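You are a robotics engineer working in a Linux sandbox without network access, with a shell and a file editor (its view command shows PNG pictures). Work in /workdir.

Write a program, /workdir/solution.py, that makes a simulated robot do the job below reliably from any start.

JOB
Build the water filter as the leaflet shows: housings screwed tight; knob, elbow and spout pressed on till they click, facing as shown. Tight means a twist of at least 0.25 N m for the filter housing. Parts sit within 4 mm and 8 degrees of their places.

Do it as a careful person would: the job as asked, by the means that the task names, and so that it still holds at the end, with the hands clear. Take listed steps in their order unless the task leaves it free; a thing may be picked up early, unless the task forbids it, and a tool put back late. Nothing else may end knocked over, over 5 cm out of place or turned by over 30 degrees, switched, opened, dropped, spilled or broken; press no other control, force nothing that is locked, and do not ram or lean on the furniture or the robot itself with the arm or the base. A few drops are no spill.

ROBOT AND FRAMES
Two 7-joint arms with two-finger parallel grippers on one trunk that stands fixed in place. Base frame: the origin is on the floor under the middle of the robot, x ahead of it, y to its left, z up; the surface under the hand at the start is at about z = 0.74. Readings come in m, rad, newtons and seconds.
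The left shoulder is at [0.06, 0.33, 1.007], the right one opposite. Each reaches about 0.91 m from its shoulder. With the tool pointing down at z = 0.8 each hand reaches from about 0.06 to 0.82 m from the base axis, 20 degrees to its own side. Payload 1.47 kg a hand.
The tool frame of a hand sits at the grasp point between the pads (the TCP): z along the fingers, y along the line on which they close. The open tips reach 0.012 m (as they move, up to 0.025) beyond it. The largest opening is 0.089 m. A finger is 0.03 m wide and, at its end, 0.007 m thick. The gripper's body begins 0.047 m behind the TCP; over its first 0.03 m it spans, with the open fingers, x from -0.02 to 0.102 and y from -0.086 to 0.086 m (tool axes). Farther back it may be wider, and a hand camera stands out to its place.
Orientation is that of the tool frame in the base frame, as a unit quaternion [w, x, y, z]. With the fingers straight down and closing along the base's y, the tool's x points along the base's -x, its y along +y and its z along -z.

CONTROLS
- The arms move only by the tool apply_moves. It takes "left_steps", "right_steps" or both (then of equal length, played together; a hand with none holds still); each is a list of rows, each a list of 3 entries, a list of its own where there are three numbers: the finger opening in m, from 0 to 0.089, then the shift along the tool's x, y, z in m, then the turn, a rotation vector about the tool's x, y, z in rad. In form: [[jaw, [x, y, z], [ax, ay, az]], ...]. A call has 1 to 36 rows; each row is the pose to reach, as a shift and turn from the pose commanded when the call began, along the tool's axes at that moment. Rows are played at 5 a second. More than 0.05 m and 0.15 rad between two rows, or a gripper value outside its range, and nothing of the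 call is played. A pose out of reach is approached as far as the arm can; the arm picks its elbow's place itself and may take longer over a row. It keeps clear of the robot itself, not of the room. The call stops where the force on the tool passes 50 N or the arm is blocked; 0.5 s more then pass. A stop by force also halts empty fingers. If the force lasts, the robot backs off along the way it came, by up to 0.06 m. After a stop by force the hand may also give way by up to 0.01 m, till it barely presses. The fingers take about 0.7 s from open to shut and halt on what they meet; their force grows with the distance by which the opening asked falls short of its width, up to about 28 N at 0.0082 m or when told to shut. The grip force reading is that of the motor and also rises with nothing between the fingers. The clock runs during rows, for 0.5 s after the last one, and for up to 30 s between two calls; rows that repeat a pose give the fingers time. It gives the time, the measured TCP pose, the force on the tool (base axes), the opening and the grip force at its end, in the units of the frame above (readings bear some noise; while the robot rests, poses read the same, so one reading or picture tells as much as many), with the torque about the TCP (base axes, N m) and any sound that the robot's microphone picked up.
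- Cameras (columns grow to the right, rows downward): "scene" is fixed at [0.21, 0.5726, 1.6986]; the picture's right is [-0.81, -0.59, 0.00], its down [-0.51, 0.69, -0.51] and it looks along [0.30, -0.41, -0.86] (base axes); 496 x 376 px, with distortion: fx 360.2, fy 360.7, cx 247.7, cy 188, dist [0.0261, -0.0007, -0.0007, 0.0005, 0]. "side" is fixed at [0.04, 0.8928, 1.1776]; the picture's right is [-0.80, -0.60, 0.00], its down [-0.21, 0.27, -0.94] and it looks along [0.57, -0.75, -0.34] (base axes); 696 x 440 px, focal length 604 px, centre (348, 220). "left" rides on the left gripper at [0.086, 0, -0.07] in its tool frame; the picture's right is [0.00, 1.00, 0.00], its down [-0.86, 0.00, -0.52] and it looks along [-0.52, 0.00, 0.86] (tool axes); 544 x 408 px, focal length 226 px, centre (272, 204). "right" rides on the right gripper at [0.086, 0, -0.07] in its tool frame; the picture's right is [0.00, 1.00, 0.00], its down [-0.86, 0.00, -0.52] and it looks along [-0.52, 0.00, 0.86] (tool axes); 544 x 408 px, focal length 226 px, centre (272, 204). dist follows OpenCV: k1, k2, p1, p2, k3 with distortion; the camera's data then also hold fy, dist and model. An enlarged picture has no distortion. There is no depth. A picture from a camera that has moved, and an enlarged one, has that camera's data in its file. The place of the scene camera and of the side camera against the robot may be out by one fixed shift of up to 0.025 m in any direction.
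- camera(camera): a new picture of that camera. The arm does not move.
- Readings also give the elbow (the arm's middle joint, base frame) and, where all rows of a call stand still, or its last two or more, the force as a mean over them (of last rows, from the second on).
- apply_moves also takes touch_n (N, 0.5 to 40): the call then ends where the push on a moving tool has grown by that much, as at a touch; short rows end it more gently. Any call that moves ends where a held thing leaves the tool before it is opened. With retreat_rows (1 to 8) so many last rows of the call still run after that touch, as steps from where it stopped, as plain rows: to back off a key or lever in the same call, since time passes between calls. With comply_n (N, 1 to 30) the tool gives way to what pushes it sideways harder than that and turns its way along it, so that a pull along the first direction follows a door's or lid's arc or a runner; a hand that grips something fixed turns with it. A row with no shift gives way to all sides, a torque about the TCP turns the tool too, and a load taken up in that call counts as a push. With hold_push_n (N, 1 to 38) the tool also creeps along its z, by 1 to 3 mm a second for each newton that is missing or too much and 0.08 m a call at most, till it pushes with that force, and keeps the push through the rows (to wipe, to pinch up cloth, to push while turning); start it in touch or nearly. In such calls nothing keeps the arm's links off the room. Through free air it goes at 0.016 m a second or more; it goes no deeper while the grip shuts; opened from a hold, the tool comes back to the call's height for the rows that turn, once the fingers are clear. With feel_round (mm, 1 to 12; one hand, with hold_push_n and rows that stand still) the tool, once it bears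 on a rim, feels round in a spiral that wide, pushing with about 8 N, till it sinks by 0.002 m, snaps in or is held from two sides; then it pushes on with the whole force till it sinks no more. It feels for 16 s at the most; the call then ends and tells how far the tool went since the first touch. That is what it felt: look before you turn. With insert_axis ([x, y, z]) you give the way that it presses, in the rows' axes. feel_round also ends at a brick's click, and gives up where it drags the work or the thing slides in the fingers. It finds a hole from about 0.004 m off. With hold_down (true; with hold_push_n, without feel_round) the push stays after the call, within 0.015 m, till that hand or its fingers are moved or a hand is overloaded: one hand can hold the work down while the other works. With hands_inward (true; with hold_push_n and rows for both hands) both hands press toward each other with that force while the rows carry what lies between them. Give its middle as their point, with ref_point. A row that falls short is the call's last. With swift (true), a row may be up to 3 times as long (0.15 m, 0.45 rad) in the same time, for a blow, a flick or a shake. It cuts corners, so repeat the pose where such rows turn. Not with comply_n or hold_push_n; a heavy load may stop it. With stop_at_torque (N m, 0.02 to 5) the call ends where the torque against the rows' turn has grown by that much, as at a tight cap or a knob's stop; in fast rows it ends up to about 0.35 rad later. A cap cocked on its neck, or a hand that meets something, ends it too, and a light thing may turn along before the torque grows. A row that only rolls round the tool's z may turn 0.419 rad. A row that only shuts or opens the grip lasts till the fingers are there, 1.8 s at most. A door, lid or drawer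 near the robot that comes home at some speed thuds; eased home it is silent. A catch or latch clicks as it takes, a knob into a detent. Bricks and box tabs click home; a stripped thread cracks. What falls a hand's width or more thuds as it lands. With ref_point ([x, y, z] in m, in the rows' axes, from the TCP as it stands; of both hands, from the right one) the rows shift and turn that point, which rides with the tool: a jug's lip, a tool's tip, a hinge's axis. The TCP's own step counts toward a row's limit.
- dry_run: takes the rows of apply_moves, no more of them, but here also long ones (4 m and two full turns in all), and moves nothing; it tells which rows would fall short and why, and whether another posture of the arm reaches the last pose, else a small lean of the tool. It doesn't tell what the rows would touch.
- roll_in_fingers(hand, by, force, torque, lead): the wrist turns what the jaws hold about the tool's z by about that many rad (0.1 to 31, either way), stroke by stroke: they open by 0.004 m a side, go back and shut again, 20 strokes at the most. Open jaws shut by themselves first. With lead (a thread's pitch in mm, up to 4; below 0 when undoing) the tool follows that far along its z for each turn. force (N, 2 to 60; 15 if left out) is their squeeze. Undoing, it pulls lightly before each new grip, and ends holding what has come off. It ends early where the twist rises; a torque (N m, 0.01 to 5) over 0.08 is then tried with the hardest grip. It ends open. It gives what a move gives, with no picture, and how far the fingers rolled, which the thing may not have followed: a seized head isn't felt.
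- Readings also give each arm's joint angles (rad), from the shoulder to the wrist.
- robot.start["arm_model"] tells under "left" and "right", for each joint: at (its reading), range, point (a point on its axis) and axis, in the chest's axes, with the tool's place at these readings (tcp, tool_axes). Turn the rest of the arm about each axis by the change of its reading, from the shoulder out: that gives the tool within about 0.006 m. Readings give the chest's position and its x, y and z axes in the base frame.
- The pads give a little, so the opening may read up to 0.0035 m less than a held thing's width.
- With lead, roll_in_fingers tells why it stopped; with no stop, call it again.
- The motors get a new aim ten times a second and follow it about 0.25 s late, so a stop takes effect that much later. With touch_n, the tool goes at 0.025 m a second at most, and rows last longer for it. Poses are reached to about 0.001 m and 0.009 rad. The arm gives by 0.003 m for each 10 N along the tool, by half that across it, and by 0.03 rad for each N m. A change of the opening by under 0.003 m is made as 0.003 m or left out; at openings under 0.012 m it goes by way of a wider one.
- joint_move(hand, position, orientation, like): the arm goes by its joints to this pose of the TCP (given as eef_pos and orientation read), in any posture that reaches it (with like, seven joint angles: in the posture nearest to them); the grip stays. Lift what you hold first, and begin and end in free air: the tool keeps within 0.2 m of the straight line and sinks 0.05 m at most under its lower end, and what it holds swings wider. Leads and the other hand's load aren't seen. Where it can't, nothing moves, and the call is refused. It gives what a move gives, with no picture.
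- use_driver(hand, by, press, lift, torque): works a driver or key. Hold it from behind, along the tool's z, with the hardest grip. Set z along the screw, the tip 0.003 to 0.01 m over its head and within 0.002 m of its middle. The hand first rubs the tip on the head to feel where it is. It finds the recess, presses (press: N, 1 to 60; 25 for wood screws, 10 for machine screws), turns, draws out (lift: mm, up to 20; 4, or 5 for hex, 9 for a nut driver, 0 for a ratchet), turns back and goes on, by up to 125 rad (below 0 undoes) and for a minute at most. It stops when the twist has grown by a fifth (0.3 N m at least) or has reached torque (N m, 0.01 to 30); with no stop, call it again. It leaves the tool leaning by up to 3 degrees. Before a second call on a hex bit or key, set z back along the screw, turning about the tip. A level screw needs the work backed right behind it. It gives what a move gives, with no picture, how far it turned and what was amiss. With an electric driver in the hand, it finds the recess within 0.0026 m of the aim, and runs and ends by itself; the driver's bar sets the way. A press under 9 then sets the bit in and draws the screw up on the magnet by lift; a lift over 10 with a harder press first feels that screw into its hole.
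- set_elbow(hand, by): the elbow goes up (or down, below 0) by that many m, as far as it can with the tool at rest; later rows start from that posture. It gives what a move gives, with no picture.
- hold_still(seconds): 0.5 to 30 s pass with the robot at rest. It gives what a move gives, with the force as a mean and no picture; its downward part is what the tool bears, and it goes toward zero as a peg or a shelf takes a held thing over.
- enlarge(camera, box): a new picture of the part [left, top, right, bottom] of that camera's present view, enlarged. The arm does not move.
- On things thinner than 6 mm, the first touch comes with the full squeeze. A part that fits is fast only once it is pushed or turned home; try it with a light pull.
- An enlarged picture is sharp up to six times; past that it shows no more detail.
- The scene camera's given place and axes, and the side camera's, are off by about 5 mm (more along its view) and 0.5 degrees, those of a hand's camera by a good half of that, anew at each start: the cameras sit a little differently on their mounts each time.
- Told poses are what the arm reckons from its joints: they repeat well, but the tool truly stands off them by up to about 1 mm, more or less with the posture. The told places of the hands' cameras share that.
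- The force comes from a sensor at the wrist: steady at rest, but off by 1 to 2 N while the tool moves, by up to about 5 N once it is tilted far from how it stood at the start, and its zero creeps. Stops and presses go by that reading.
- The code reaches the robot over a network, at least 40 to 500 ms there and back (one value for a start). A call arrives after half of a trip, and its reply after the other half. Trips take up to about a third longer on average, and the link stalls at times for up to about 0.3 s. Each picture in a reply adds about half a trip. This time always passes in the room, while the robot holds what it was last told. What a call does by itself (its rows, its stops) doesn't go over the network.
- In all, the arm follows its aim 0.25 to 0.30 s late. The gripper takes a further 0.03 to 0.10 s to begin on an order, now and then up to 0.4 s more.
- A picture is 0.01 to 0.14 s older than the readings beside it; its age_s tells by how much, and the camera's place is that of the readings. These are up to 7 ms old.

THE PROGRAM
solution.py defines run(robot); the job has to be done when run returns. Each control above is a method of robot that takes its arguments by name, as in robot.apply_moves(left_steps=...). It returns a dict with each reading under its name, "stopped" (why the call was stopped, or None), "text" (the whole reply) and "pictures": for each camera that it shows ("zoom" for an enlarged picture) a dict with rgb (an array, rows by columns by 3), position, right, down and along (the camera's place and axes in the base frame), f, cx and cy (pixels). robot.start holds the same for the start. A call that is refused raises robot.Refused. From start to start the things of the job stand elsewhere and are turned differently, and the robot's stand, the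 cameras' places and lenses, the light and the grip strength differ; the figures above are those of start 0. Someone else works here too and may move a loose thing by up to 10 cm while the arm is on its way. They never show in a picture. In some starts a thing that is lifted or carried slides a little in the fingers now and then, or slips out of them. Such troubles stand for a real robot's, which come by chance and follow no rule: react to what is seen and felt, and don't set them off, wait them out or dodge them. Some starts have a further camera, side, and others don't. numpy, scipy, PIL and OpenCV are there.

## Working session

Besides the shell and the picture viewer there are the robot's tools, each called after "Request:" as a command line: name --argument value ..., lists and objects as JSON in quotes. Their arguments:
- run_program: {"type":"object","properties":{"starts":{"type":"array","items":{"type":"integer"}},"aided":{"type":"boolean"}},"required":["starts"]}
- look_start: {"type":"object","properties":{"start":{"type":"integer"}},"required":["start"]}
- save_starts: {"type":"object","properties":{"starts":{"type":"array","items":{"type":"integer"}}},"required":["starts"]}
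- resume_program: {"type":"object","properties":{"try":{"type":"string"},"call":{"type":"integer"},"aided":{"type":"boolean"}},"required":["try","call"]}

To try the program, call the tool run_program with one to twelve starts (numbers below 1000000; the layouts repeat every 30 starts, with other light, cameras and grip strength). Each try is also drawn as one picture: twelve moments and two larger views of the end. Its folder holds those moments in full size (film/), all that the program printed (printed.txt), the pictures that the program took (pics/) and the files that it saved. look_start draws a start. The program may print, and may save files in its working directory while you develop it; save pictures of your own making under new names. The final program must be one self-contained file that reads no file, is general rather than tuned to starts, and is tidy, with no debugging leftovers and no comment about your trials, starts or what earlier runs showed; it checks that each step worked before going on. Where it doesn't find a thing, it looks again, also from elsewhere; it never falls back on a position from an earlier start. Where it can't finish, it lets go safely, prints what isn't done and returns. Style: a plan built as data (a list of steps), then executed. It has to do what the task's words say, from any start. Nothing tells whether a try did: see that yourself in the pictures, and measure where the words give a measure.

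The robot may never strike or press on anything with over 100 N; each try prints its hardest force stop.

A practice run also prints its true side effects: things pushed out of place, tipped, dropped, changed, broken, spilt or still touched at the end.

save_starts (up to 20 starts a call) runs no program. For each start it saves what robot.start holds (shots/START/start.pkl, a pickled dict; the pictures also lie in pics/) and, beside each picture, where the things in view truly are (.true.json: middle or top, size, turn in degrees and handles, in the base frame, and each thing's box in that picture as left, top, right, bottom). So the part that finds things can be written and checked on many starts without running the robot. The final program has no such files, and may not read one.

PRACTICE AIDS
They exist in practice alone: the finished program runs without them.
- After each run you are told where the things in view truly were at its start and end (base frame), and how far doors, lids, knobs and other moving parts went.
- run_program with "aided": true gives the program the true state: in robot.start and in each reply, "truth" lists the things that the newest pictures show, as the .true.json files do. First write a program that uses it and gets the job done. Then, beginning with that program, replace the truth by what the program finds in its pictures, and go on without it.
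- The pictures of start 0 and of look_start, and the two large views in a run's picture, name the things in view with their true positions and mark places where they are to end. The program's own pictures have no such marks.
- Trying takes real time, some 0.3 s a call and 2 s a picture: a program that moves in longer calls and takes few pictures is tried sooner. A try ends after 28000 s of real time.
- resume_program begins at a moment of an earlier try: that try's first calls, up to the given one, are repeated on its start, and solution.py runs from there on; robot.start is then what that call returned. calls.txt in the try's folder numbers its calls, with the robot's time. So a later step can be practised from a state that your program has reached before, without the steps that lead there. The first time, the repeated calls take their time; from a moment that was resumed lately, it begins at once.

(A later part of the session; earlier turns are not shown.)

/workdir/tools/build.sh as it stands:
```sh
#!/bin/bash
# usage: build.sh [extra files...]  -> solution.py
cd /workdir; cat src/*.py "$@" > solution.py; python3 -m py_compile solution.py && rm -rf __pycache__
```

View /workdir/runs/025_start91/film.png

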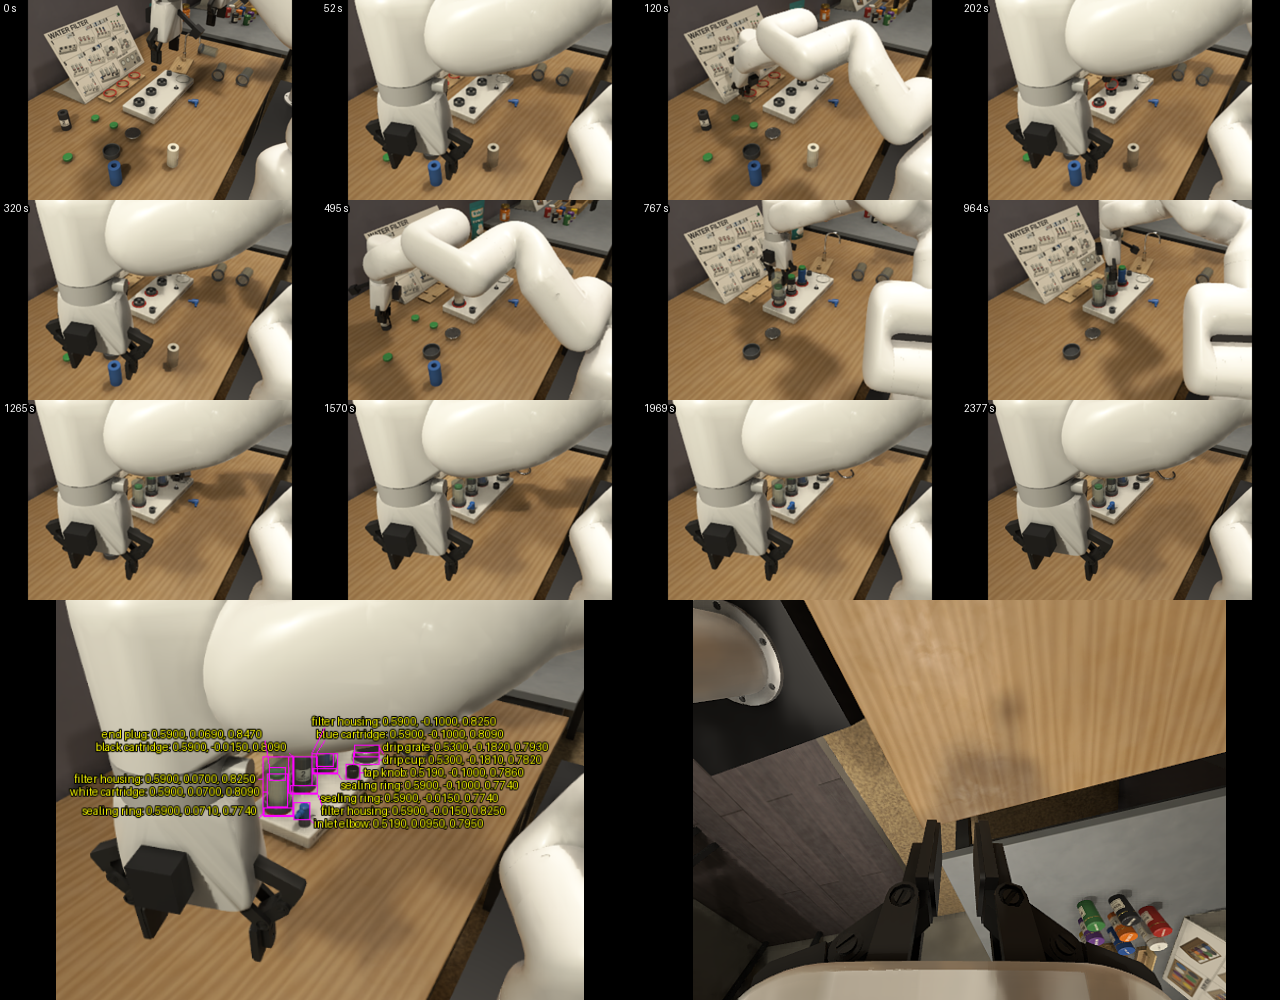

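```bash
cd /workdir && tools/build.sh exp/dbg.py
```

```text
(no output)
```

Request:
run_program --starts '[20,21,22,23,24,25,26,27,28,29]'

```text
start 20: the program ran to its end; ended at 1373 s after 628 calls; force stops 0; side effects: none; picture: runs/026_start20/film.png
truly, at the start (base frame, m): sealing ring middle [0.691, 0.117, 0.762], turned -89.0 degrees; white cartridge middle [0.405, 0.346, 0.777], turned 107.0 degrees; end plug middle [0.721, 0.459, 0.749], turned 38.0 degrees; sealing ring middle [0.692, 0.032, 0.762], turned -89.0 degrees; black cartridge middle [0.313, 0.334, 0.777], turned -113.0 degrees; end plug middle [0.701, 0.369, 0.749], turned 127.0 degrees; sealing ring middle [0.693, -0.053, 0.762], turned -89.0 degrees; blue cartridge middle [0.486, 0.307, 0.777], turned -75.0 degrees; end plug middle [0.602, 0.474, 0.749], turned -165.0 degrees; drip cup middle [0.635, 0.289, 0.75], turned -25.0 degrees; drip grate middle [0.856, 0.403, 0.747], turned -165.0 degrees; filter housing middle [0.364, -0.274, 0.767], turned 92.0 degrees; filter housing middle [0.467, -0.337, 0.767], turned -96.0 degrees; filter housing middle [0.533, -0.195, 0.767], turned -9.0 degrees; tap knob middle [0.804, -0.303, 0.749], turned 13.0 degrees; inlet elbow middle [0.441, -0.083, 0.748], turned -125.0 degrees
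truly, at the end (base frame, m): sealing ring middle [0.59, 0.17, 0.774], turned 5.0 degrees; white cartridge middle [0.591, 0.17, 0.809], turned 91.0 degrees; end plug middle [0.589, 0.0, 0.847], turned -8.0 degrees; sealing ring middle [0.588, 0.0, 0.774], turned -175.0 degrees; black cartridge middle [0.59, 0.085, 0.809], turned -68.0 degrees; end plug middle [0.591, 0.17, 0.847], turned 115.0 degrees; sealing ring middle [0.589, 0.085, 0.774], turned -168.0 degrees; blue cartridge middle [0.589, 0.0, 0.809], turned -105.0 degrees; end plug middle [0.591, 0.086, 0.847], turned 149.0 degrees; drip cup middle [0.529, -0.08, 0.782], turned -90.0 degrees; drip grate middle [0.53, -0.081, 0.793], turned -180.0 degrees; filter housing middle [0.59, 0.085, 0.825], turned -142.0 degrees; filter housing middle [0.59, 0.17, 0.825], turned -126.0 degrees; filter housing middle [0.589, 0.0, 0.825], turned -143.0 degrees; tap knob middle [0.518, 0.001, 0.786], turned 58.0 degrees; inlet elbow middle [0.519, 0.196, 0.795], turned -90.0 degrees
/workdir/runs/026_start20
The water filter is built.

start 21: the program ran to its end; ended at 1598 s after 641 calls; force stops 0; side effects: none; picture: runs/026_start21/film.png
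truly, at the start (base frame, m): sealing ring middle [0.72, 0.118, 0.762], turned -89.0 degrees; white cartridge middle [0.619, 0.421, 0.777], turned -88.0 degrees; end plug middle [0.352, 0.274, 0.749], turned 53.0 degrees; sealing ring middle [0.722, 0.033, 0.762], turned -89.0 degrees; black cartridge middle [0.525, 0.325, 0.777], turned -177.0 degrees; end plug middle [0.826, 0.259, 0.749], turned 35.0 degrees; sealing ring middle [0.723, -0.052, 0.762], turned -89.0 degrees; blue cartridge middle [0.67, 0.3, 0.777], turned -88.0 degrees; end plug middle [0.549, 0.392, 0.749], turned -94.0 degrees; drip cup middle [0.489, 0.257, 0.75], turned 89.0 degrees; drip grate middle [0.735, 0.285, 0.747], turned -99.0 degrees; filter housing middle [0.298, -0.309, 0.767], turned 110.0 degrees; filter housing middle [0.417, -0.231, 0.767], turned -89.0 degrees; filter housing middle [0.562, -0.444, 0.767], turned 175.0 degrees; tap knob middle [0.569, -0.269, 0.749], turned 153.0 degrees; inlet elbow middle [0.72, -0.163, 0.748], turned -101.0 degrees
truly, at the end (base frame, m): sealing ring middle [0.59, 0.121, 0.774], turned -28.0 degrees; white cartridge middle [0.591, 0.12, 0.809], turned -118.0 degrees; end plug middle [0.59, 0.035, 0.847], turned 68.0 degrees; sealing ring middle [0.589, 0.036, 0.774], turned -28.0 degrees; black cartridge middle [0.59, 0.035, 0.809], turned 153.0 degrees; end plug middle [0.59, -0.05, 0.847], turned 50.0 degrees; sealing ring middle [0.589, -0.051, 0.774], turned 29.0 degrees; blue cartridge middle [0.59, -0.05, 0.809], turned -133.0 degrees; end plug middle [0.59, 0.12, 0.847], turned -124.0 degrees; drip cup middle [0.529, -0.131, 0.782], turned 74.0 degrees; drip grate middle [0.53, -0.131, 0.793], turned -144.0 degrees; filter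 housing middle [0.59, -0.05, 0.825], turned -81.0 degrees; filter housing middle [0.59, 0.12, 0.825], turned -141.0 degrees; filter housing middle [0.59, 0.035, 0.825], turned -37.0 degrees; tap knob middle [0.519, -0.05, 0.786], turned -102.0 degrees; inlet elbow middle [0.519, 0.145, 0.795], turned -91.0 degrees
/workdir/runs/026_start21
The water filter is built.

start 22: the program ran to its end; ended at 1759 s after 721 calls; force stops 0; side effects: none; picture: runs/026_start22/film.png
truly, at the start (base frame, m): sealing ring middle [0.694, 0.069, 0.762], turned -90.0 degrees; white cartridge middle [0.439, 0.087, 0.777], turned 133.0 degrees; end plug middle [0.645, 0.176, 0.749], turned 44.0 degrees; sealing ring middle [0.694, -0.016, 0.762], turned -90.0 degrees; black cartridge middle [0.594, 0.331, 0.777], turned -87.0 degrees; end plug middle [0.654, 0.418, 0.749], turned 141.0 degrees; sealing ring middle [0.695, -0.101, 0.762], turned -90.0 degrees; blue cartridge middle [0.685, 0.285, 0.777], turned 108.0 degrees; end plug middle [0.394, 0.324, 0.749], turned 93.0 degrees; drip cup middle [0.721, 0.208, 0.75], turned 105.0 degrees; drip grate middle [0.538, 0.213, 0.747], turned -35.0 degrees; filter housing middle [0.389, -0.408, 0.767], turned -150.0 degrees; filter housing middle [0.404, -0.205, 0.767], turned 42.0 degrees; filter housing middle [0.499, -0.552, 0.767], turned 23.0 degrees; tap knob middle [0.695, -0.535, 0.749], turned -153.0 degrees; inlet elbow middle [0.633, -0.315, 0.76], turned 70.0 degrees
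truly, at the end (base frame, m): sealing ring middle [0.591, -0.015, 0.774], turned 180.0 degrees; white cartridge middle [0.589, 0.07, 0.809], turned 133.0 degrees; end plug middle [0.59, 0.07, 0.847], turned -1.0 degrees; sealing ring middle [0.588, -0.1, 0.774], turned -180.0 degrees; black cartridge middle [0.589, -0.015, 0.809], turned -118.0 degrees; end plug middle [0.589, -0.015, 0.847], turned 110.0 degrees; sealing ring middle [0.589, 0.07, 0.774], turned -157.0 degrees; blue cartridge middle [0.59, -0.1, 0.809], turned -13.0 degrees; end plug middle [0.59, -0.1, 0.847], turned 153.0 degrees; drip cup middle [0.528, -0.179, 0.782], turned 60.0 degrees; drip grate middle [0.528, -0.179, 0.793], turned -141.0 degrees; filter housing middle [0.589, -0.015, 0.825], turned -141.0 degrees; filter housing middle [0.589, -0.1, 0.825], turned -86.0 degrees; filter housing middle [0.59, 0.07, 0.825], turned -56.0 degrees; tap knob middle [0.518, -0.1, 0.786], turned 132.0 degrees; inlet elbow middle [0.519, 0.095, 0.795], turned -90.0 degrees
/workdir/runs/026_start22
spout pressed into the o: the spout did not click
The water filter is built.

start 23: the program ran to its end; ended at 2805 s after 963 calls; force stops 0; side effects: wf grate on the floor; picture: runs/026_start23/film.png
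truly, at the start (base frame, m): sealing ring middle [0.735, 0.132, 0.762], turned -88.0 degrees; white cartridge middle [0.459, 0.472, 0.777], turned -150.0 degrees; end plug middle [0.749, 0.36, 0.749], turned -36.0 degrees; sealing ring middle [0.738, 0.047, 0.762], turned -88.0 degrees; black cartridge middle [0.375, 0.511, 0.777], turned -43.0 degrees; end plug middle [0.392, 0.159, 0.749], turned -27.0 degrees; sealing ring middle [0.741, -0.038, 0.762], turned -88.0 degrees; blue cartridge middle [0.41, 0.341, 0.777], turned 45.0 degrees; end plug middle [0.715, 0.418, 0.749], turned -175.0 degrees; drip cup middle [0.663, 0.339, 0.75], turned 94.0 degrees; drip grate middle [0.63, 0.428, 0.747], turned -106.0 degrees; filter housing middle [0.432, -0.154, 0.767], turned 32.0 degrees; filter housing middle [0.481, -0.322, 0.767], turned -164.0 degrees; filter housing middle [0.652, -0.336, 0.767], turned -176.0 degrees; tap knob middle [0.766, -0.195, 0.749], turned -75.0 degrees; inlet elbow middle [0.43, -0.259, 0.748], turned 102.0 degrees
truly, at the end (base frame, m): sealing ring middle [0.59, 0.22, 0.774], turned 177.0 degrees; white cartridge middle [0.589, 0.22, 0.809], turned 54.0 degrees; end plug middle [0.59, 0.049, 0.847], turned -22.0 degrees; sealing ring middle [0.591, 0.134, 0.774], turned -178.0 degrees; black cartridge middle [0.589, 0.135, 0.809], turned -84.0 degrees; end plug middle [0.589, 0.22, 0.847], turned -13.0 degrees; sealing ring middle [0.59, 0.05, 0.774], turned -140.0 degrees; blue cartridge middle [0.59, 0.05, 0.809], turned 15.0 degrees; end plug middle [0.589, 0.135, 0.847], turned 170.0 degrees; drip cup middle [0.536, -0.041, 0.787], turned 39.0 degrees; drip grate middle [-0.186, 0.803, 0.033], turned -50.0 degrees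; filter housing middle [0.59, 0.22, 0.825], turned -5.0 degrees; filter housing middle [0.59, 0.05, 0.825], turned -70.0 degrees; filter housing middle [0.59, 0.135, 0.825], turned 3.0 degrees; tap knob middle [0.519, 0.05, 0.786], turned 4.0 degrees; inlet elbow middle [0.519, 0.245, 0.795], turned -91.0 degrees
/workdir/runs/026_start23
white cartridge into the: the white cartridge slipped out of the fingers
housing screwed onto the: the filter housing is not where it was
grate onto the cup: the drip grate slipped out of the fingers
grate onto the cup: the drip grate did not come between the fingers
grate onto the cup: the drip cup is not in its place
cup into its seat: the drip cup lies where no hand can take it
cup into its seat: the drip cup was not found
cup into its seat: the drip cup was not found
cup into its seat: the drip cup was not found
cup into its seat: the drip cup was not found
cup into its seat: the drip cup was not found
Not done from this step on: cup into its seat.

start 24: the program ran to its end; ended at 1964 s after 790 calls; force stops 0; side effects: none; picture: runs/026_start24/film.png
truly, at the start (base frame, m): sealing ring middle [0.719, 0.074, 0.762], turned -87.0 degrees; white cartridge middle [0.713, 0.367, 0.777], turned -10.0 degrees; end plug middle [0.366, 0.208, 0.749], turned -95.0 degrees; sealing ring middle [0.723, -0.011, 0.762], turned -87.0 degrees; black cartridge middle [0.531, 0.362, 0.777], turned -88.0 degrees; end plug middle [0.501, 0.166, 0.749], turned 162.0 degrees; sealing ring middle [0.727, -0.096, 0.762], turned -87.0 degrees; blue cartridge middle [0.644, 0.308, 0.777], turned -92.0 degrees; end plug middle [0.555, 0.2, 0.749], turned -64.0 degrees; drip cup middle [0.596, 0.45, 0.75], turned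 107.0 degrees; drip grate middle [0.671, 0.201, 0.747], turned 32.0 degrees; filter housing middle [0.648, -0.494, 0.767], turned -7.0 degrees; filter housing middle [0.456, -0.354, 0.767], turned -123.0 degrees; filter housing middle [0.484, -0.474, 0.767], turned -29.0 degrees; tap knob middle [0.706, -0.194, 0.749], turned -89.0 degrees; inlet elbow middle [0.529, -0.552, 0.748], turned -148.0 degrees
truly, at the end (base frame, m): sealing ring middle [0.588, 0.071, 0.774], turned -37.0 degrees; white cartridge middle [0.588, 0.07, 0.809], turned -40.0 degrees; end plug middle [0.588, -0.1, 0.847], turned -19.0 degrees; sealing ring middle [0.589, -0.099, 0.774], turned -15.0 degrees; black cartridge middle [0.589, -0.015, 0.809], turned -118.0 degrees; end plug middle [0.588, 0.07, 0.847], turned 162.0 degrees; sealing ring middle [0.59, -0.015, 0.774], turned -15.0 degrees; blue cartridge middle [0.589, -0.1, 0.809], turned 149.0 degrees; end plug middle [0.588, -0.015, 0.847], turned -80.0 degrees; drip cup middle [0.53, -0.181, 0.782], turned 62.0 degrees; drip grate middle [0.53, -0.181, 0.793], turned -73.0 degrees; filter housing middle [0.589, -0.1, 0.825], turned -109.0 degrees; filter housing middle [0.589, 0.07, 0.825], turned -154.0 degrees; filter housing middle [0.589, -0.015, 0.825], turned -59.0 degrees; tap knob middle [0.518, -0.1, 0.786], turned -58.0 degrees; inlet elbow middle [0.518, 0.095, 0.795], turned -91.0 degrees
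/workdir/runs/026_start24
housing screwed onto the: the filter housing did not come between the fingers
spout pressed into the o: the spout does not come free
spout pressed into the o: the spout did not click
The water filter is built.

start 25: the program ran to its end; ended at 1552 s after 667 calls; force stops 0; side effects: none; picture: runs/026_start25/film.png
truly, at the start (base frame, m): sealing ring middle [0.71, 0.228, 0.762], turned -93.0 degrees; white cartridge middle [0.442, 0.435, 0.777], turned -163.0 degrees; end plug middle [0.703, 0.336, 0.749], turned 51.0 degrees; sealing ring middle [0.706, 0.144, 0.762], turned -93.0 degrees; black cartridge middle [0.697, 0.608, 0.777], turned 0.0 degrees; end plug middle [0.648, 0.473, 0.749], turned -143.0 degrees; sealing ring middle [0.702, 0.059, 0.762], turned -93.0 degrees; blue cartridge middle [0.346, 0.361, 0.777], turned 29.0 degrees; end plug middle [0.452, 0.585, 0.749], turned -107.0 degrees; drip cup middle [0.871, 0.427, 0.75], turned -128.0 degrees; drip grate middle [0.607, 0.392, 0.747], turned 176.0 degrees; filter housing middle [0.386, -0.026, 0.767], turned -45.0 degrees; filter housing middle [0.463, -0.329, 0.767], turned -84.0 degrees; filter housing middle [0.637, -0.317, 0.767], turned 57.0 degrees; tap knob middle [0.522, -0.054, 0.749], turned 2.0 degrees; inlet elbow middle [0.57, -0.128, 0.748], turned -75.0 degrees
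truly, at the end (base frame, m): sealing ring middle [0.589, 0.271, 0.774], turned -4.0 degrees; white cartridge middle [0.59, 0.27, 0.809], turned 166.0 degrees; end plug middle [0.589, 0.27, 0.847], turned 36.0 degrees; sealing ring middle [0.59, 0.186, 0.774], turned -2.0 degrees; black cartridge middle [0.59, 0.186, 0.809], turned -1.0 degrees; end plug middle [0.589, 0.185, 0.847], turned -174.0 degrees; sealing ring middle [0.589, 0.102, 0.774], turned 177.0 degrees; blue cartridge middle [0.589, 0.1, 0.809], turned 59.0 degrees; end plug middle [0.589, 0.1, 0.847], turned -167.0 degrees; drip cup middle [0.529, 0.021, 0.782], turned -133.0 degrees; drip grate middle [0.528, 0.02, 0.793], turned 101.0 degrees; filter housing middle [0.59, 0.27, 0.825], turned -170.0 degrees; filter housing middle [0.59, 0.185, 0.825], turned -131.0 degrees; filter housing middle [0.589, 0.1, 0.825], turned -153.0 degrees; tap knob middle [0.518, 0.101, 0.786], turned -166.0 degrees; inlet elbow middle [0.519, 0.296, 0.795], turned -90.0 degrees
/workdir/runs/026_start25
The water filter is built.

start 26: the program ran to its end; ended at 1852 s after 743 calls; force stops 0; side effects: none; picture: runs/026_start26/film.png
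truly, at the start (base frame, m): sealing ring middle [0.711, 0.122, 0.762], turned -91.0 degrees; white cartridge middle [0.766, 0.304, 0.777], turned 1.0 degrees; end plug middle [0.585, 0.286, 0.749], turned -142.0 degrees; sealing ring middle [0.71, 0.037, 0.762], turned -91.0 degrees; black cartridge middle [0.509, 0.457, 0.777], turned -108.0 degrees; end plug middle [0.412, 0.377, 0.749], turned 165.0 degrees; sealing ring middle [0.709, -0.048, 0.762], turned -91.0 degrees; blue cartridge middle [0.687, 0.203, 0.777], turned 34.0 degrees; end plug middle [0.479, 0.349, 0.749], turned 103.0 degrees; drip cup middle [0.368, 0.112, 0.75], turned 76.0 degrees; drip grate middle [0.677, 0.34, 0.747], turned 56.0 degrees; filter housing middle [0.522, -0.237, 0.767], turned -105.0 degrees; filter housing middle [0.413, -0.359, 0.767], turned -164.0 degrees; filter housing middle [0.686, -0.431, 0.767], turned -11.0 degrees; tap knob middle [0.448, 0.023, 0.749], turned 144.0 degrees; inlet elbow middle [0.623, -0.139, 0.748], turned 0.0 degrees
truly, at the end (base frame, m): sealing ring middle [0.59, 0.171, 0.774], turned 169.0 degrees; white cartridge middle [0.589, 0.17, 0.809], turned 31.0 degrees; end plug middle [0.589, 0.17, 0.847], turned 159.0 degrees; sealing ring middle [0.589, 0.0, 0.774], turned -28.0 degrees; black cartridge middle [0.589, 0.085, 0.809], turned -152.0 degrees; end plug middle [0.589, 0.0, 0.847], turned 135.0 degrees; sealing ring middle [0.589, 0.086, 0.774], turned -115.0 degrees; blue cartridge middle [0.589, 0.0, 0.809], turned 19.0 degrees; end plug middle [0.589, 0.085, 0.847], turned 73.0 degrees; drip cup middle [0.528, -0.08, 0.782], turned 76.0 degrees; drip grate middle [0.528, -0.081, 0.793], turned 11.0 degrees; filter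 housing middle [0.589, 0.17, 0.825], turned -125.0 degrees; filter housing middle [0.589, 0.0, 0.825], turned 26.0 degrees; filter housing middle [0.589, 0.085, 0.825], turned -160.0 degrees; tap knob middle [0.518, 0.0, 0.786], turned 173.0 degrees; inlet elbow middle [0.518, 0.196, 0.795], turned -91.0 degrees
/workdir/runs/026_start26
housing screwed onto the: the left hand was stopped on its way
elbow pressed into the i: the inlet elbow was in the fingers' way
elbow pressed into the i: the inlet elbow was in the fingers' way
The water filter is built.

start 27: the program ran to its end; ended at 1664 s after 739 calls; force stops 0; side effects: none; picture: runs/026_start27/film.png
truly, at the start (base frame, m): sealing ring middle [0.712, 0.205, 0.762], turned -87.0 degrees; white cartridge middle [0.595, 0.537, 0.777], turned -102.0 degrees; end plug middle [0.352, 0.457, 0.749], turned -32.0 degrees; sealing ring middle [0.717, 0.121, 0.762], turned -87.0 degrees; black cartridge middle [0.431, 0.288, 0.777], turned -160.0 degrees; end plug middle [0.638, 0.38, 0.749], turned 141.0 degrees; sealing ring middle [0.722, 0.036, 0.762], turned -87.0 degrees; blue cartridge middle [0.479, 0.567, 0.777], turned 10.0 degrees; end plug middle [0.443, 0.41, 0.749], turned -33.0 degrees; drip cup middle [0.719, 0.331, 0.75], turned -36.0 degrees; drip grate middle [0.692, 0.483, 0.747], turned -25.0 degrees; filter housing middle [0.369, 0.033, 0.767], turned -43.0 degrees; filter housing middle [0.606, -0.288, 0.767], turned -76.0 degrees; filter housing middle [0.759, -0.148, 0.767], turned 88.0 degrees; tap knob middle [0.42, 0.164, 0.749], turned -160.0 degrees; inlet elbow middle [0.546, -0.207, 0.748], turned -106.0 degrees
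truly, at the end (base frame, m): sealing ring middle [0.59, 0.269, 0.774], turned 179.0 degrees; white cartridge middle [0.59, 0.27, 0.809], turned -133.0 degrees; end plug middle [0.589, 0.1, 0.847], turned -78.0 degrees; sealing ring middle [0.59, 0.186, 0.774], turned 167.0 degrees; black cartridge middle [0.589, 0.185, 0.809], turned -163.0 degrees; end plug middle [0.589, 0.27, 0.847], turned 112.0 degrees; sealing ring middle [0.588, 0.101, 0.774], turned -170.0 degrees; blue cartridge middle [0.589, 0.1, 0.809], turned -49.0 degrees; end plug middle [0.589, 0.186, 0.847], turned -67.0 degrees; drip cup middle [0.528, 0.021, 0.782], turned -65.0 degrees; drip grate middle [0.527, 0.02, 0.793], turned -70.0 degrees; filter housing middle [0.59, 0.271, 0.825], turned -117.0 degrees; filter housing middle [0.589, 0.186, 0.825], turned -112.0 degrees; filter housing middle [0.589, 0.101, 0.825], turned -12.0 degrees; tap knob middle [0.518, 0.101, 0.786], turned 35.0 degrees; inlet elbow middle [0.52, 0.296, 0.795], turned -93.0 degrees
/workdir/runs/026_start27
housing screwed onto the: the filter housing did not come between the fingers
spout pressed into the o: the spout does not come free
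The water filter is built.

start 28: the program ran to its end; ended at 1836 s after 809 calls; force stops 0; side effects: none; picture: runs/026_start28/film.png
truly, at the start (base frame, m): sealing ring middle [0.708, 0.247, 0.762], turned -86.0 degrees; white cartridge middle [0.357, 0.302, 0.777], turned 178.0 degrees; end plug middle [0.593, 0.606, 0.749], turned -74.0 degrees; sealing ring middle [0.715, 0.163, 0.762], turned -86.0 degrees; black cartridge middle [0.353, 0.361, 0.777], turned 55.0 degrees; end plug middle [0.587, 0.385, 0.749], turned 76.0 degrees; sealing ring middle [0.721, 0.078, 0.762], turned -86.0 degrees; blue cartridge middle [0.622, 0.496, 0.777], turned 10.0 degrees; end plug middle [0.684, 0.402, 0.749], turned -117.0 degrees; drip cup middle [0.415, 0.116, 0.75], turned 80.0 degrees; drip grate middle [0.513, 0.427, 0.747], turned 11.0 degrees; filter housing middle [0.352, -0.132, 0.767], turned 57.0 degrees; filter housing middle [0.609, -0.343, 0.767], turned 75.0 degrees; filter housing middle [0.342, -0.245, 0.767], turned 173.0 degrees; tap knob middle [0.532, -0.124, 0.749], turned 28.0 degrees; inlet elbow middle [0.67, -0.241, 0.759], turned -126.0 degrees
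truly, at the end (base frame, m): sealing ring middle [0.589, 0.268, 0.774], turned 0.0 degrees; white cartridge middle [0.59, 0.27, 0.809], turned -107.0 degrees; end plug middle [0.587, 0.1, 0.847], turned -134.0 degrees; sealing ring middle [0.588, 0.184, 0.774], turned 0.0 degrees; black cartridge middle [0.589, 0.185, 0.809], turned 84.0 degrees; end plug middle [0.589, 0.27, 0.847], turned 31.0 degrees; sealing ring middle [0.587, 0.099, 0.774], turned 2.0 degrees; blue cartridge middle [0.588, 0.099, 0.809], turned -35.0 degrees; end plug middle [0.589, 0.185, 0.847], turned -132.0 degrees; drip cup middle [0.526, 0.02, 0.782], turned 79.0 degrees; drip grate middle [0.526, 0.02, 0.793], turned -64.0 degrees; filter housing middle [0.59, 0.269, 0.825], turned -126.0 degrees; filter housing middle [0.589, 0.184, 0.825], turned -126.0 degrees; filter housing middle [0.588, 0.099, 0.825], turned 21.0 degrees; tap knob middle [0.517, 0.1, 0.786], turned 58.0 degrees; inlet elbow middle [0.519, 0.295, 0.795], turned -91.0 degrees
/workdir/runs/026_start28
elbow pressed into the i: the inlet elbow did not come between the fingers
elbow pressed into the i: the inlet elbow did not come between the fingers
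elbow pressed into the i: the inlet elbow did not come between the fingers
spout pressed into the o: the spout faces the wrong way
The water filter is built.

start 29: the program ran to its end; ended at 1662 s after 697 calls; force stops 0; side effects: none; picture: runs/026_start29/film.png
truly, at the start (base frame, m): sealing ring middle [0.734, 0.215, 0.762], turned -90.0 degrees; white cartridge middle [0.566, 0.382, 0.777], turned -54.0 degrees; end plug middle [0.725, 0.348, 0.749], turned -81.0 degrees; sealing ring middle [0.734, 0.13, 0.762], turned -90.0 degrees; black cartridge middle [0.411, 0.144, 0.777], turned -20.0 degrees; end plug middle [0.811, 0.433, 0.749], turned -69.0 degrees; sealing ring middle [0.734, 0.045, 0.762], turned -90.0 degrees; blue cartridge middle [0.338, 0.378, 0.777], turned -34.0 degrees; end plug middle [0.466, 0.416, 0.749], turned 137.0 degrees; drip cup middle [0.641, 0.537, 0.75], turned -180.0 degrees; drip grate middle [0.541, 0.313, 0.747], turned -176.0 degrees; filter housing middle [0.349, -0.083, 0.767], turned 28.0 degrees; filter housing middle [0.601, -0.394, 0.767], turned 10.0 degrees; filter housing middle [0.349, -0.225, 0.767], turned 77.0 degrees; tap knob middle [0.522, -0.117, 0.749], turned 85.0 degrees; inlet elbow middle [0.657, -0.315, 0.748], turned 11.0 degrees
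truly, at the end (base frame, m): sealing ring middle [0.589, 0.222, 0.774], turned -150.0 degrees; white cartridge middle [0.588, 0.22, 0.809], turned -70.0 degrees; end plug middle [0.588, 0.221, 0.847], turned -86.0 degrees; sealing ring middle [0.588, 0.136, 0.774], turned -24.0 degrees; black cartridge middle [0.588, 0.136, 0.809], turned -6.0 degrees; end plug middle [0.589, 0.051, 0.847], turned -36.0 degrees; sealing ring middle [0.589, 0.05, 0.774], turned 136.0 degrees; blue cartridge middle [0.589, 0.051, 0.809], turned -17.0 degrees; end plug middle [0.588, 0.136, 0.847], turned 108.0 degrees; drip cup middle [0.528, -0.029, 0.782], turned 136.0 degrees; drip grate middle [0.528, -0.029, 0.793], turned 152.0 degrees; filter housing middle [0.588, 0.22, 0.825], turned -30.0 degrees; filter housing middle [0.589, 0.05, 0.825], turned 27.0 degrees; filter housing middle [0.589, 0.135, 0.825], turned -125.0 degrees; tap knob middle [0.518, 0.05, 0.786], turned -96.0 degrees; inlet elbow middle [0.517, 0.246, 0.795], turned -90.0 degrees
/workdir/runs/026_start29
housing screwed onto the: the filter housing is not where it was
The water filter is built.
```

```bash
cd /workdir; for n in 20 21 22 24 25 26 27 28 29; do echo -n "$n: "; grep 'SIGHT spout' runs/026_start$n/log.txt | tail -1; done; echo; awk '/TAKE.*drip grate/{f=1} f' runs/026_start23/log.txt | cut -c1-230 | head -90
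```

```text
20: [579 1362s] SIGHT spout 0.4953141493722726 [ 0.5996 -0.0796  0.789 ] yaw 1.3
21: [590 1583s] SIGHT spout 0.5587764888688979 [ 0.5988 -0.1294  0.789 ] yaw 0.9
22: [660 1745s] SIGHT spout 0.5235840604488537 [ 0.5992 -0.1806  0.789 ] yaw -5.4
24: [723 1949s] SIGHT spout 0.5076593933811742 [ 0.5997 -0.1801  0.789 ] yaw -0.1
25: [610 1534s] SIGHT spout 0.4827739022850658 [0.5995 0.0194 0.789 ] yaw 0.7
26: [681 1840s] SIGHT spout 0.5863690369558493 [ 0.5991 -0.0834  0.789 ] yaw 0.2
27: [685 1645s] SIGHT spout 0.4347140216008364 [0.5982 0.0207 0.789 ] yaw -0.4
28: [740 1821s] SIGHT spout 0.4648350345890013 [0.5978 0.0203 0.789 ] yaw -1.4
29: [645 1649s] SIGHT spout 0.6859230681214404 [ 0.5991 -0.0294  0.789 ] yaw 1.5

[589 1540s] TAKE [0.631 0.429 0.747] drip grate l c1.4 g0.0 w55 p0 [yaw89 lean0>yaw29 lean0] to [ 0.53  -0.029  0.787]
[590 1546s]   . l [0.6282 0.4294 0.8394] w68.8 F [ 0.2  0.  -0.3] J3 0.2 J7 -1.7 E1.24 
[591 1548s]   . l [0.6284 0.4295 0.8399] w68.8 F [-0.1  0.  -0.2] J3 0.2 J7 -1.7 E1.24 
[592 1548s] locate v94 drip grate  sup 0.92 col 0.83 moved [-0.8 -0.4  0. ] [0. 0. 0.] 
[593 1550s]   . l [0.6277 0.429  0.8401] w68.8 F [ 0.  -0.3  0.2] J3 0.2 J7 -1.7 E1.24 
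[594 1553s]   . l [0.6268 0.4294 0.7736] w68.8 F [ 0.   0.  -0.5] J3 0.2 J7 -1.6 E1.22 
[595 1555s]   . l [0.6276 0.4296 0.7701] w68.8 F [ 0.  -0.2  0. ] J3 0.2 J7 -1.6 E1.22 
[596 1556s]   . l [0.6299 0.4291 0.768 ] w68.8 F [0.3 0.  0.2] J3 0.2 J7 -1.6 E1.21 
[597 1558s]   . l [0.6302 0.4288 0.7682] w54.2 F [0.6 0.8 2.5] J3 0.2 J7 -1.6 E1.21 
[598 1561s]   . l [0.6299 0.4291 0.8029] w54.2 F [-0.1  0.5 -0.1] J3 0.2 J7 -1.7 E1.23 
[599 1564s]   . l [0.5903 0.2475 0.945 ] w0.0 F [0.2 0.6 0.1] J3 0.4 J7 -1.8 E1.28 stopped in row 9 (left hand): the held thing left the tool; the commanded pose is now the  heard: thud
[600 1566s]   . l [0.5906 0.2474 0.9451] w20.1 F [0.  0.6 0.3] J3 0.4 J7 -1.8 E1.28  heard: thud
[600 1566s] PRINT grate onto the cup: the drip grate slipped out of the fingers
[601 1568s]   . l [0.5    0.341  0.9776] w88.7 F [ 0.2  0.2 -0.1] J3 0.2 J7 -2.2 E1.30 
[603 1571s]   . l [0.6553 0.3038 0.9736] w88.7 F [ 0.1  0.9 -0.1] J3 0.2 J7 -1.8 E1.22 
[605 1573s]   . l [0.5892 0.2503 0.9736] w88.7 F [ 0.6  0.8 -0.5] J3 0.3 J7 -1.9 E1.28 
[606 1573s] doubtful v97 [('drip grate', [0.59, 0.248, 0.924])]
[606 1573s] claim drip grat 0.39 [0.613 0.269 0.774] z-0.0 | drip grat 0.38 [0.545 0.272 0.775] z-0.1 | drip grat 0.36 [0.56  0.272 0.78 ] z-0.1 | drip grat 0.36 [0.614 0.241 0.78 ] z1.0 | drip grat 0.36 [0.56  0.272 0.78 ] z-0.0 
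[607 1584s]   . l [0.4686 0.074  1.0612] w88.7 F [ 0.   0.3 -0.1] J3 0.5 J7 -1.9 E1.30 
[609 1588s]   . l [0.644  0.2193 1.0517] w88.7 F [ 0.1  0.5 -0.2] J3 0.3 J7 -1.8 E1.23 
[611 1591s]   . l [0.4468 0.3734 1.0563] w88.7 F [0.1 0.4 0.4] J3 0.1 J7 -2.2 E1.30 
[613 1595s]   . l [0.6538 0.5157 1.0538] w88.7 F [0.3 0.4 0.1] J3 0.1 J7 -1.8 E1.22 
[615 1598s]   . l [0.4787 0.5696 1.0512] w88.7 F [0.2 0.3 0. ] J3 -0.1 J7 -2.0 E1.30 
[616 1598s] doubtful v102 [('drip grate', [0.59, 0.248, 0.924])]
[616 1598s] claim drip grat 0.41 [ 0.525 -0.024  0.794] z1.0 | drip grat 0.39 [ 0.525 -0.024  0.796] z1.0 | drip grat 0.33 [ 0.531 -0.029  0.784] z1.0 | drip grat 0.28 [0.61  0.272 0.781] z-0.1 | drip grat 0.28 [0.603 0.272 0.781]
[616 1598s] TAKE [ 0.525 -0.024  0.794] drip grate l c1.0 g0.0 w55 p0 [yaw44 lean0>yaw29 lean0] to [ 0.53  -0.029  0.787]
[617 1626s]   . l [ 0.5254 -0.0236  0.8859] w68.8 F [0.2 0.  0. ] J3 0.6 J7 -1.5 E1.24 
[618 1627s]   . l [ 0.5253 -0.0235  0.8856] w68.8 F [ 0.3 -0.2  0. ] J3 0.6 J7 -1.5 E1.24 
[619 1627s] locate v103 drip grate  sup 0.43 col 0.71 moved [ 0.2 -5.2  0. ] [0. 0. 0.] 
[620 1630s]   . l [ 0.5261 -0.0291  0.8855] w68.8 F [ 0.5 -0.1 -0.1] J3 0.6 J7 -1.5 E1.24 
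[621 1633s]   . l [ 0.5251 -0.0295  0.8189] w68.8 F [ 0.3 -0.3  0.3] J3 0.5 J7 -1.4 E1.22 
[622 1635s]   . l [ 0.5253 -0.0294  0.8151] w68.8 F [0.  0.2 0.3] J3 0.5 J7 -1.4 E1.22 
[623 1636s]   . l [ 0.5253 -0.0297  0.8148] w0.0 F [0.3 0.3 0.3] J3 0.5 J7 -1.4 E1.22 
[624 1638s]   . l [ 0.5254 -0.0295  0.8151] w68.5 F [0.  0.3 0.5] J3 0.5 J7 -1.4 E1.22 
[624 1638s] PRINT grate onto the cup: the drip grate did not come between the fingers
[625 1640s]   . l [ 0.5249 -0.0288  0.8946] w68.5 F [ 0.2  0.5 -0.3] J3 0.6 J7 -1.5 E1.24 
[626 1644s]   . l [0.3327 0.5172 1.0397] w68.5 F [ 0.2  0.1 -0.7] J3 0.0 J7 -1.9 E1.29 
[627 1648s]   . r [ 0.4581 -0.115   0.9825] w88.7 F [ 0.1 -0.4 -0.6] J3 -0.0 J7 -2.0 E1.30 
[629 1651s]   . r [ 0.6125 -0.0839  0.9685] w88.7 F [-0.7 -0.7 -0.4] J3 -0.0 J7 -1.9 E1.20 
[631 1653s]   . r [ 0.5444 -0.023   0.9745] w88.7 F [-0.5 -0.7 -0.3] J3 0.0 J7 -1.9 E1.26 
[632 1653s] doubtful v106 [('drip grate', [0.525, -0.029, 0.794])]
[632 1653s] claim drip grat 0.58 [ 0.538 -0.041  0.792] z1.0 | drip grat 0.53 [ 0.538 -0.041  0.792] z1.0 | drip grat 0.46 [ 0.536 -0.037  0.794] z1.0 | drip grat 0.46 [ 0.539 -0.039  0.787] z1.0 | drip grat 0.46 [ 0.549 -0.071  0
[632 1653s] TAKE [ 0.538 -0.041  0.792] drip grate l c2.6 g2.2 w55 p-10 [yaw120 lean2>yaw74 lean9] to [ 0.53  -0.029  0.787]
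[633 1672s]   . r [ 0.3328 -0.5176  1.0398] w88.7 F [-0.4 -0.6 -0.6] J3 -0.4 J7 -1.7 E1.28 
[634 1673s]   . r [ 0.333  -0.5164  1.0397] w88.7 F [ 0.  -0.4 -0.1] J3 0.0 J7 -1.9 E1.29 
[635 1678s]   . l [ 0.538  -0.0437  0.8859] w68.5 F [ 0.2 -0.3  0.1] J3 0.7 J7 -0.1 E1.21 
[636 1679s]   . l [ 0.5374 -0.0432  0.8859] w68.5 F [0.2 0.2 0.2] J3 0.7 J7 -0.1 E1.21 
[637 1679s] locate v107 drip grate  sup 0.72 col 0.81 moved [-2.   0.2  0. ] [0. 0. 0.] 
[638 1681s]   . l [ 0.5351 -0.0429  0.8869] w68.5 F [ 0.3 -0.1  0.4] J3 0.7 J7 -0.1 E1.21 
[639 1684s]   . l [ 0.5353 -0.0417  0.8203] w68.5 F [-0.1  0.   0.4] J3 0.7 J7 -0.1 E1.19 
[640 1686s]   . l [ 0.5354 -0.0415  0.8164] w68.5 F [0.3 0.3 0.4] J3 0.7 J7 -0.0 E1.19 
[641 1688s]   . l [ 0.5354 -0.0419  0.8169] w54.2 F [-0.1  0.7  2.8] J3 0.7 J7 -0.0 E1.19 
[642 1691s]   . l [ 0.5351 -0.0414  0.8516] w54.2 F [0.2 0.5 0.1] J3 0.7 J7 -0.1 E1.20 
[643 1693s]   . l [ 0.528  -0.0337  0.8487] w54.2 F [ 0.3 -0.1 -0.1] J3 0.7 J7 -0.7 E1.20 
[644 1694s]   . l [ 0.5283 -0.0334  0.849 ] w54.2 F [ 0.4 -0.2  0. ] J3 0.7 J7 -0.7 E1.20 
[645 1694s] locate v108 drip grate HELD sup 0.68 col 0.83 moved [-0.5 -2.   8.3] [-5.   1.3  0. ] 
[645 1694s] held v108 drip grate True moved [0.2 0.3 3.4] [ 0.3  4.3 -0.1] 
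[645 1694s] locate v108 drip cup  sup 0.30 col 0.50 moved [-1.3 -2.4  0. ] [0. 0. 0.] 
[645 1694s] PRINT grate onto the cup: the drip cup is not in its place
[646 1696s]   . l [ 0.5278 -0.033   0.9   ] w54.2 F [0.6 0.2 0. ] J3 0.8 J7 -0.8 E1.21 
[647 1698s]   . l [ 0.5363 -0.0437  0.8703] w54.2 F [ 0.4 -0.1  0. ] J3 0.7 J7 -0.1 E1.20 
[648 1705s]   . l [ 0.5368 -0.0435  0.8176] w54.2 F [0.  0.  0.4] J3 0.6 J7 -0.1 E1.18 stopped in row 29 (left hand): TOUCH; the commanded pose now lies on the row's line, as fa
[649 1706s]   . l [ 0.5368 -0.0434  0.8175] w63.9 F [0.1 0.1 0.5] J3 0.6 J7 -0.1 E1.18 
[650 1709s]   . l [ 0.5376 -0.0476  0.8881] w63.9 F [0.5 0.1 0.4] J3 0.7 J7 -0.1 E1.20 
[651 1714s]   . l [0.3329 0.516  1.0395] w63.9 F [0.2 0.7 0.4] J3 0.1 J7 -1.9 E1.29 
[652 1717s]   . r [ 0.4604 -0.1135  0.9825] w88.7 F [-1.  -0.5  0. ] J3 0.4 J7 -2.1 E1.30 
[654 1720s]   . r [ 0.6157 -0.0827  0.9676] w88.7 F [-0.4 -0.8 -0.5] J3 0.4 J7 -1.8 E1.20 
[656 1722s]   . r [ 0.5473 -0.0218  0.9748] w88.7 F [-0.1 -0.5 -0.1] J3 0.5 J7 -1.8 E1.26 
[657 1722s] doubtful v111 []
[657 1722s] claim drip grat 0.55 [ 0.537 -0.04   0.79 ] z1.0 | drip cup 0.53 [ 0.537 -0.041  0.782] z1.0 | drip cup 0.52 [ 0.537 -0.041  0.782] z1.0 | drip cup 0.52 [ 0.537 -0.041  0.789] z1.0 | drip cup 0.52 [ 0.537 -0.041  0.789
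[658 1744s]   . r [ 0.5611 -0.09    0.9068] w88.7 F [-0.2 -0.9 -0.2] J3 0.3 J7 -1.2 E1.24 
[659 1746s]   . r [ 0.5611 -0.09    0.907 ] w88.7 F [-0.2 -0.7 -0.2] J3 0.3 J7 -1.2 E1.24 
[661 1748s]   . r [ 0.5098 -0.1237  0.8967] w88.7 F [ 0.6 -0.5  0. ] J3 0.4 J7 -2.0 E1.30 
[662 1749s]   . r [ 0.5101 -0.1234  0.8968] w88.7 F [ 0.6 -0.6  0.2] J3 0.4 J7 -2.0 E1.30 
[664 1753s]   . r [ 0.5052 -0.1258  0.8943] w88.7 F [-0.1 -0.8  0.2] J3 0.4 J7 -0.6 E1.30 
[665 1754s]   . r [ 0.5051 -0.1257  0.8944] w88.7 F [-0.1 -0.8  0.2] J3 0.4 J7 -0.6 E1.30 
[666 1754s] claim drip grat 0.53 [ 0.535 -0.041  0.792] z1.0 | drip grat 0.46 [ 0.536 -0.041  0.793] z1.0 | drip grat 0.46 [ 0.534 -0.037  0.794] z1.0 | drip grat 0.33 [ 0.533 -0.04   0.801] z1.0 | drip grat 0.30 [ 0.531 -0.07   0
[667 1771s]   . r [0.5158 0.0802 0.9663] w88.7 F [ 0.7 -0.8 -0.7] J3 0.4 J7 0.7 E1.28 
[668 1773s]   . r [0.5147 0.0812 0.9664] w88.7 F [ 0.3 -0.8 -0.4] J3 0.4 J7 0.7 E1.28 
[669 1773s] locate v115 outline of the base  sup 0.99 col 0.00 moved [-1.  -0.2  0. ] [0. 0. 0.] 
[669 1773s] PRINT cup into its seat: the drip cup lies where no hand can take it
[670 1807s]   . r [ 0.4665 -0.1275  0.9817] w88.7 F [-0.2 -0.9  0.4] J3 0.3 J7 -2.1 E1.30 
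[672 1809s]   . r [ 0.6224 -0.0955  0.9678] w88.7 F [ 0.  -0.5 -0.1] J3 0.2 J7 -1.8 E1.20 
[674 1811s]   . r [ 0.5545 -0.0362  0.973 ] w88.7 F [ 0.2 -1.4  0.3] J3 0.3 J7 -1.9 E1.26 
[675 1811s] doubtful v118 []
[675 1811s] claim  LEFT ['drip cup']
[676 1825s]   . r [ 0.4689 -0.0739  1.0602] w88.7 F [-0.1 -0.8  0.1] J3 0.3 J7 -1.9 E1.30 
[678 1828s]   . r [ 0.6442 -0.2204  1.0512] w88.7 F [-0.4 -1.1 -0.3] J3 0.1 J7 -1.8 E1.23 
[680 1832s]   . r [ 0.4462 -0.3739  1.0555] w88.7 F [-0.3 -1.  -0.4] J3 -0.1 J7 -2.2 E1.30 
[682 1836s]   . r [ 0.6539 -0.5155  1.0541] w88.7 F [ 0.1 -1.1 -0.1] J3 -0.1 J7 -1.8 E1.22 
```

```bash
cd /workdir && for f in runs/0{17,19,20,21,22,23,26}_*/log.txt; do grep -B3 'slipped out' $f | awk -v f=$f '/left the tool|w0.0|w0\./{l=$0} /PRINT/{print substr(f,6,11), substr(l,1,150), "::", $NF, $(NF-7), $(NF-6), $(NF-5)}' | sed 's/F \[[^]]*\] J3[^E]*E[0-9.]*//; s/(.* hand): the held thing//; s/; the comm.*::/ ::/' ; done; ls -d runs/0{17,19,20,21,22,23,26}_* | wc -l
```

```text
017_start3/ [474 1308s]   . l [ 0.4311 -0.0034  0.8263] w0.0 F [-0.3 -1.4  0.1] J3 0.5 J7 -0.2 stopped in row 12  left the tool; the co :: fingers the tap knob
017_start5/ [264 473s]   . r [ 0.3655 -0.1431  0.849 ] w0.0 F [-0.6 -0.4 -1.1] J3 0.2 J7 -2.2 stopped in row 5  left the tool; the com :: fingers the filter housing
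019_start11 [104 199s]   . r [0.5898 0.0657 0.8384] w0.0 F [0.9 0.  1.1] J3 0.2 J7 0.3 stopped in row 5  left the tool :: fingers the sealing ring
019_start11 [125 236s]   . l [0.6619 0.024  0.7954] w0.0 F [ 0.4  0.7 -0.5] J3 -0.1 J7 0.7 stopped in row 7  left the tool :: fingers the sealing ring
019_start11 [239 428s]   . l [0.4509 0.3455 0.9045] w0.0 F [0.2 0.4 0. ] J3 0.0 J7 -1.9 stopped in row 7  left the tool :: fingers the end plug
019_start12 [147 276s]   . l [0.3215 0.3534 0.8823] w0.0 F [ 0.  -0.1 -0.1] J3 0.3 J7 -1.9 stopped in row 4  left the tool :: fingers the black cartridge
019_start12 [230 441s]   . l [0.4896 0.2187 0.9047] w0.0 F [-0.5  0.5  0.5] J3 0.4 J7 -1.9 stopped in row 8  left the tool :: fingers the end plug
019_start13 [181 368s]   . l [0.6184 0.2467 0.9414] w0.0 F [-0.3  0.5 -0.2] J3 -0.3 J7 -1.9 stopped in row 7  left the tool :: fingers the black cartridge
019_start15 [166 299s]   . l [0.4903 0.3536 0.8813] w0.0 F [-0.3  0.1 -0.3] J3 0.0 J7 -1.9 stopped in row 6  left the tool :: fingers the blue cartridge
019_start30 [229 438s]   . l [0.5099 0.2171 0.8821] w0.0 F [0.4 0.4 0.5] J3 0.5 J7 -1.8 stopped in row 8  left the tool :: fingers the blue cartridge
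020_start11 [111 213s]   . r [ 0.7195 -0.0004  0.8197] w0.0 F [ 0.9 -0.4  1. ] J3 0.3 J7 -0.2 stopped in row 8  left the tool; the com :: fingers the sealing ring
020_start11 [534 1333s]   . l [0.4513 0.2555 0.8667] w0.0 F [ 0.3 -0.7 -0.3] J3 1.4 J7 0.5 stopped in row 13  left the tool :: fingers the inlet elbow
020_start14 [179 354s]   . l [0.8258 0.4535 0.8418] w0.0 F [0.3 0.  3.6] J3 -0.1 J7 0.1 stopped in row 8  left the tool :: fingers the blue cartridge
020_start14 [530 1384s]   . r [ 0.4313 -0.2904  0.7953] w0.0 F [-0.4  0.8  0. ] J3 0.8 J7 0.1 stopped in row 7  left the tool; the com :: fingers the inlet elbow
020_start14 [881 2177s]   . l [0.4122 0.1453 0.8471] w0.0 F [-0.6 -0.3 -0.7] J3 0.6 J7 -0.9 stopped in row 4  left the tool :: fingers the inlet elbow
020_start30 [288 539s]   . l [0.7371 0.3451 0.9041] w0.0 F [0.6 1.2 0.4] J3 -0.2 J7 0.5 stopped in row 4  left the tool :: fingers the end plug
021_start40 [473 1349s]   . r [0.4409 0.0206 0.8211] w0.0  stopped in row 8  left the tool; the :: fingers the inlet elbow
021_start43 [548 1372s]   . l [0.3523 0.3726 0.9714] w0.0   left hand out of reach, approached as far as the arm can: row 5 (ro :: fingers the inlet elbow
021_start46 [155 270s]   . l [0.7216 0.0604 0.8049] w0.0  stopped in row 5  left the tool; the co :: fingers the sealing ring
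022_start33 [215 374s]   . l [0.59   0.3993 0.8081] w0.0  stopped in row 8  left the tool; the  :: fingers the end plug
022_start33 [515 1217s]   . r [ 0.4639 -0.1893  0.9522] w0.0  stopped in row 20  left the tool; :: fingers the inlet elbow
022_start38 [193 355s]   . l [0.5026 0.0645 0.8659] w0.0  stopped in row 5  left the tool; the c :: fingers the blue cartridge
022_start60 [856 2096s]   . l [0.8214 0.4444 0.7962] w22.9  stopped in row 7  left the tool; the  :: fingers the drip cup
022_start73 [533 1268s]   . l [0.5822 0.2654 0.9316] w0.0  stopped in row 13  left the tool; the :: fingers the drip cup
022_start76 [498 1228s]   . r [ 0.4656 -0.1681  0.8501] w0.0  stopped in row 11  left the tool;  :: fingers the inlet elbow
022_start76 [518 1278s]   . r [ 0.326  -0.2055  0.7986] w0.0  stopped in row 8  left the tool;  :: fingers the inlet elbow
023_start60 [361 873s]   . l [ 0.3627 -0.0631  0.8509] w0.0  stopped in row 5  left the tool; the :: fingers the filter housing
023_start60 [510 1333s]   . l [0.5304 0.1931 0.8662] w1.3  stopped in row 23  left the tool; the  :: fingers the inlet elbow
023_start61 [198 419s]   . l [0.4463 0.19   0.8814] w0.0  stopped in row 12  left the tool; the :: fingers the blue cartridge
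023_start61 [293 604s]   . l [0.642  0.3999 0.8111] w0.0  stopped in row 8  left the tool; the  :: fingers the end plug
023_start66 [400 1062s]   . l [ 0.3655 -0.0631  0.8169] w0.0  stopped in row 8  left the tool; t :: fingers the filter housing
023_start66 [479 1347s]   . r [ 0.6376 -0.2283  0.9423] w0.0  stopped in row 9  left the tool;  :: fingers the tap knob
023_start66 [638 1712s]   . l [0.4117 0.2434 0.8049] w0.3  stopped in row 8  left the tool; the  :: fingers the drip grate
023_start67 [573 1431s]   . l [0.4524 0.0885 0.829 ] w0.0  stopped in row 12  left the tool; th :: fingers the inlet elbow
023_start69 [192 376s]   . l [0.6465 0.1968 0.9386] w0.0  stopped in row 12  left the tool; the com :: fingers the blue cartridge
026_start23 [151 341s]   . l [0.5632 0.2745 0.8732] w0.0  stopped in row 7  left the tool; the c :: fingers the white cartridge
026_start23 [599 1564s]   . l [0.5903 0.2475 0.945 ] w0.0  stopped in row 9  left the tool; the com :: fingers the drip grate
80
```

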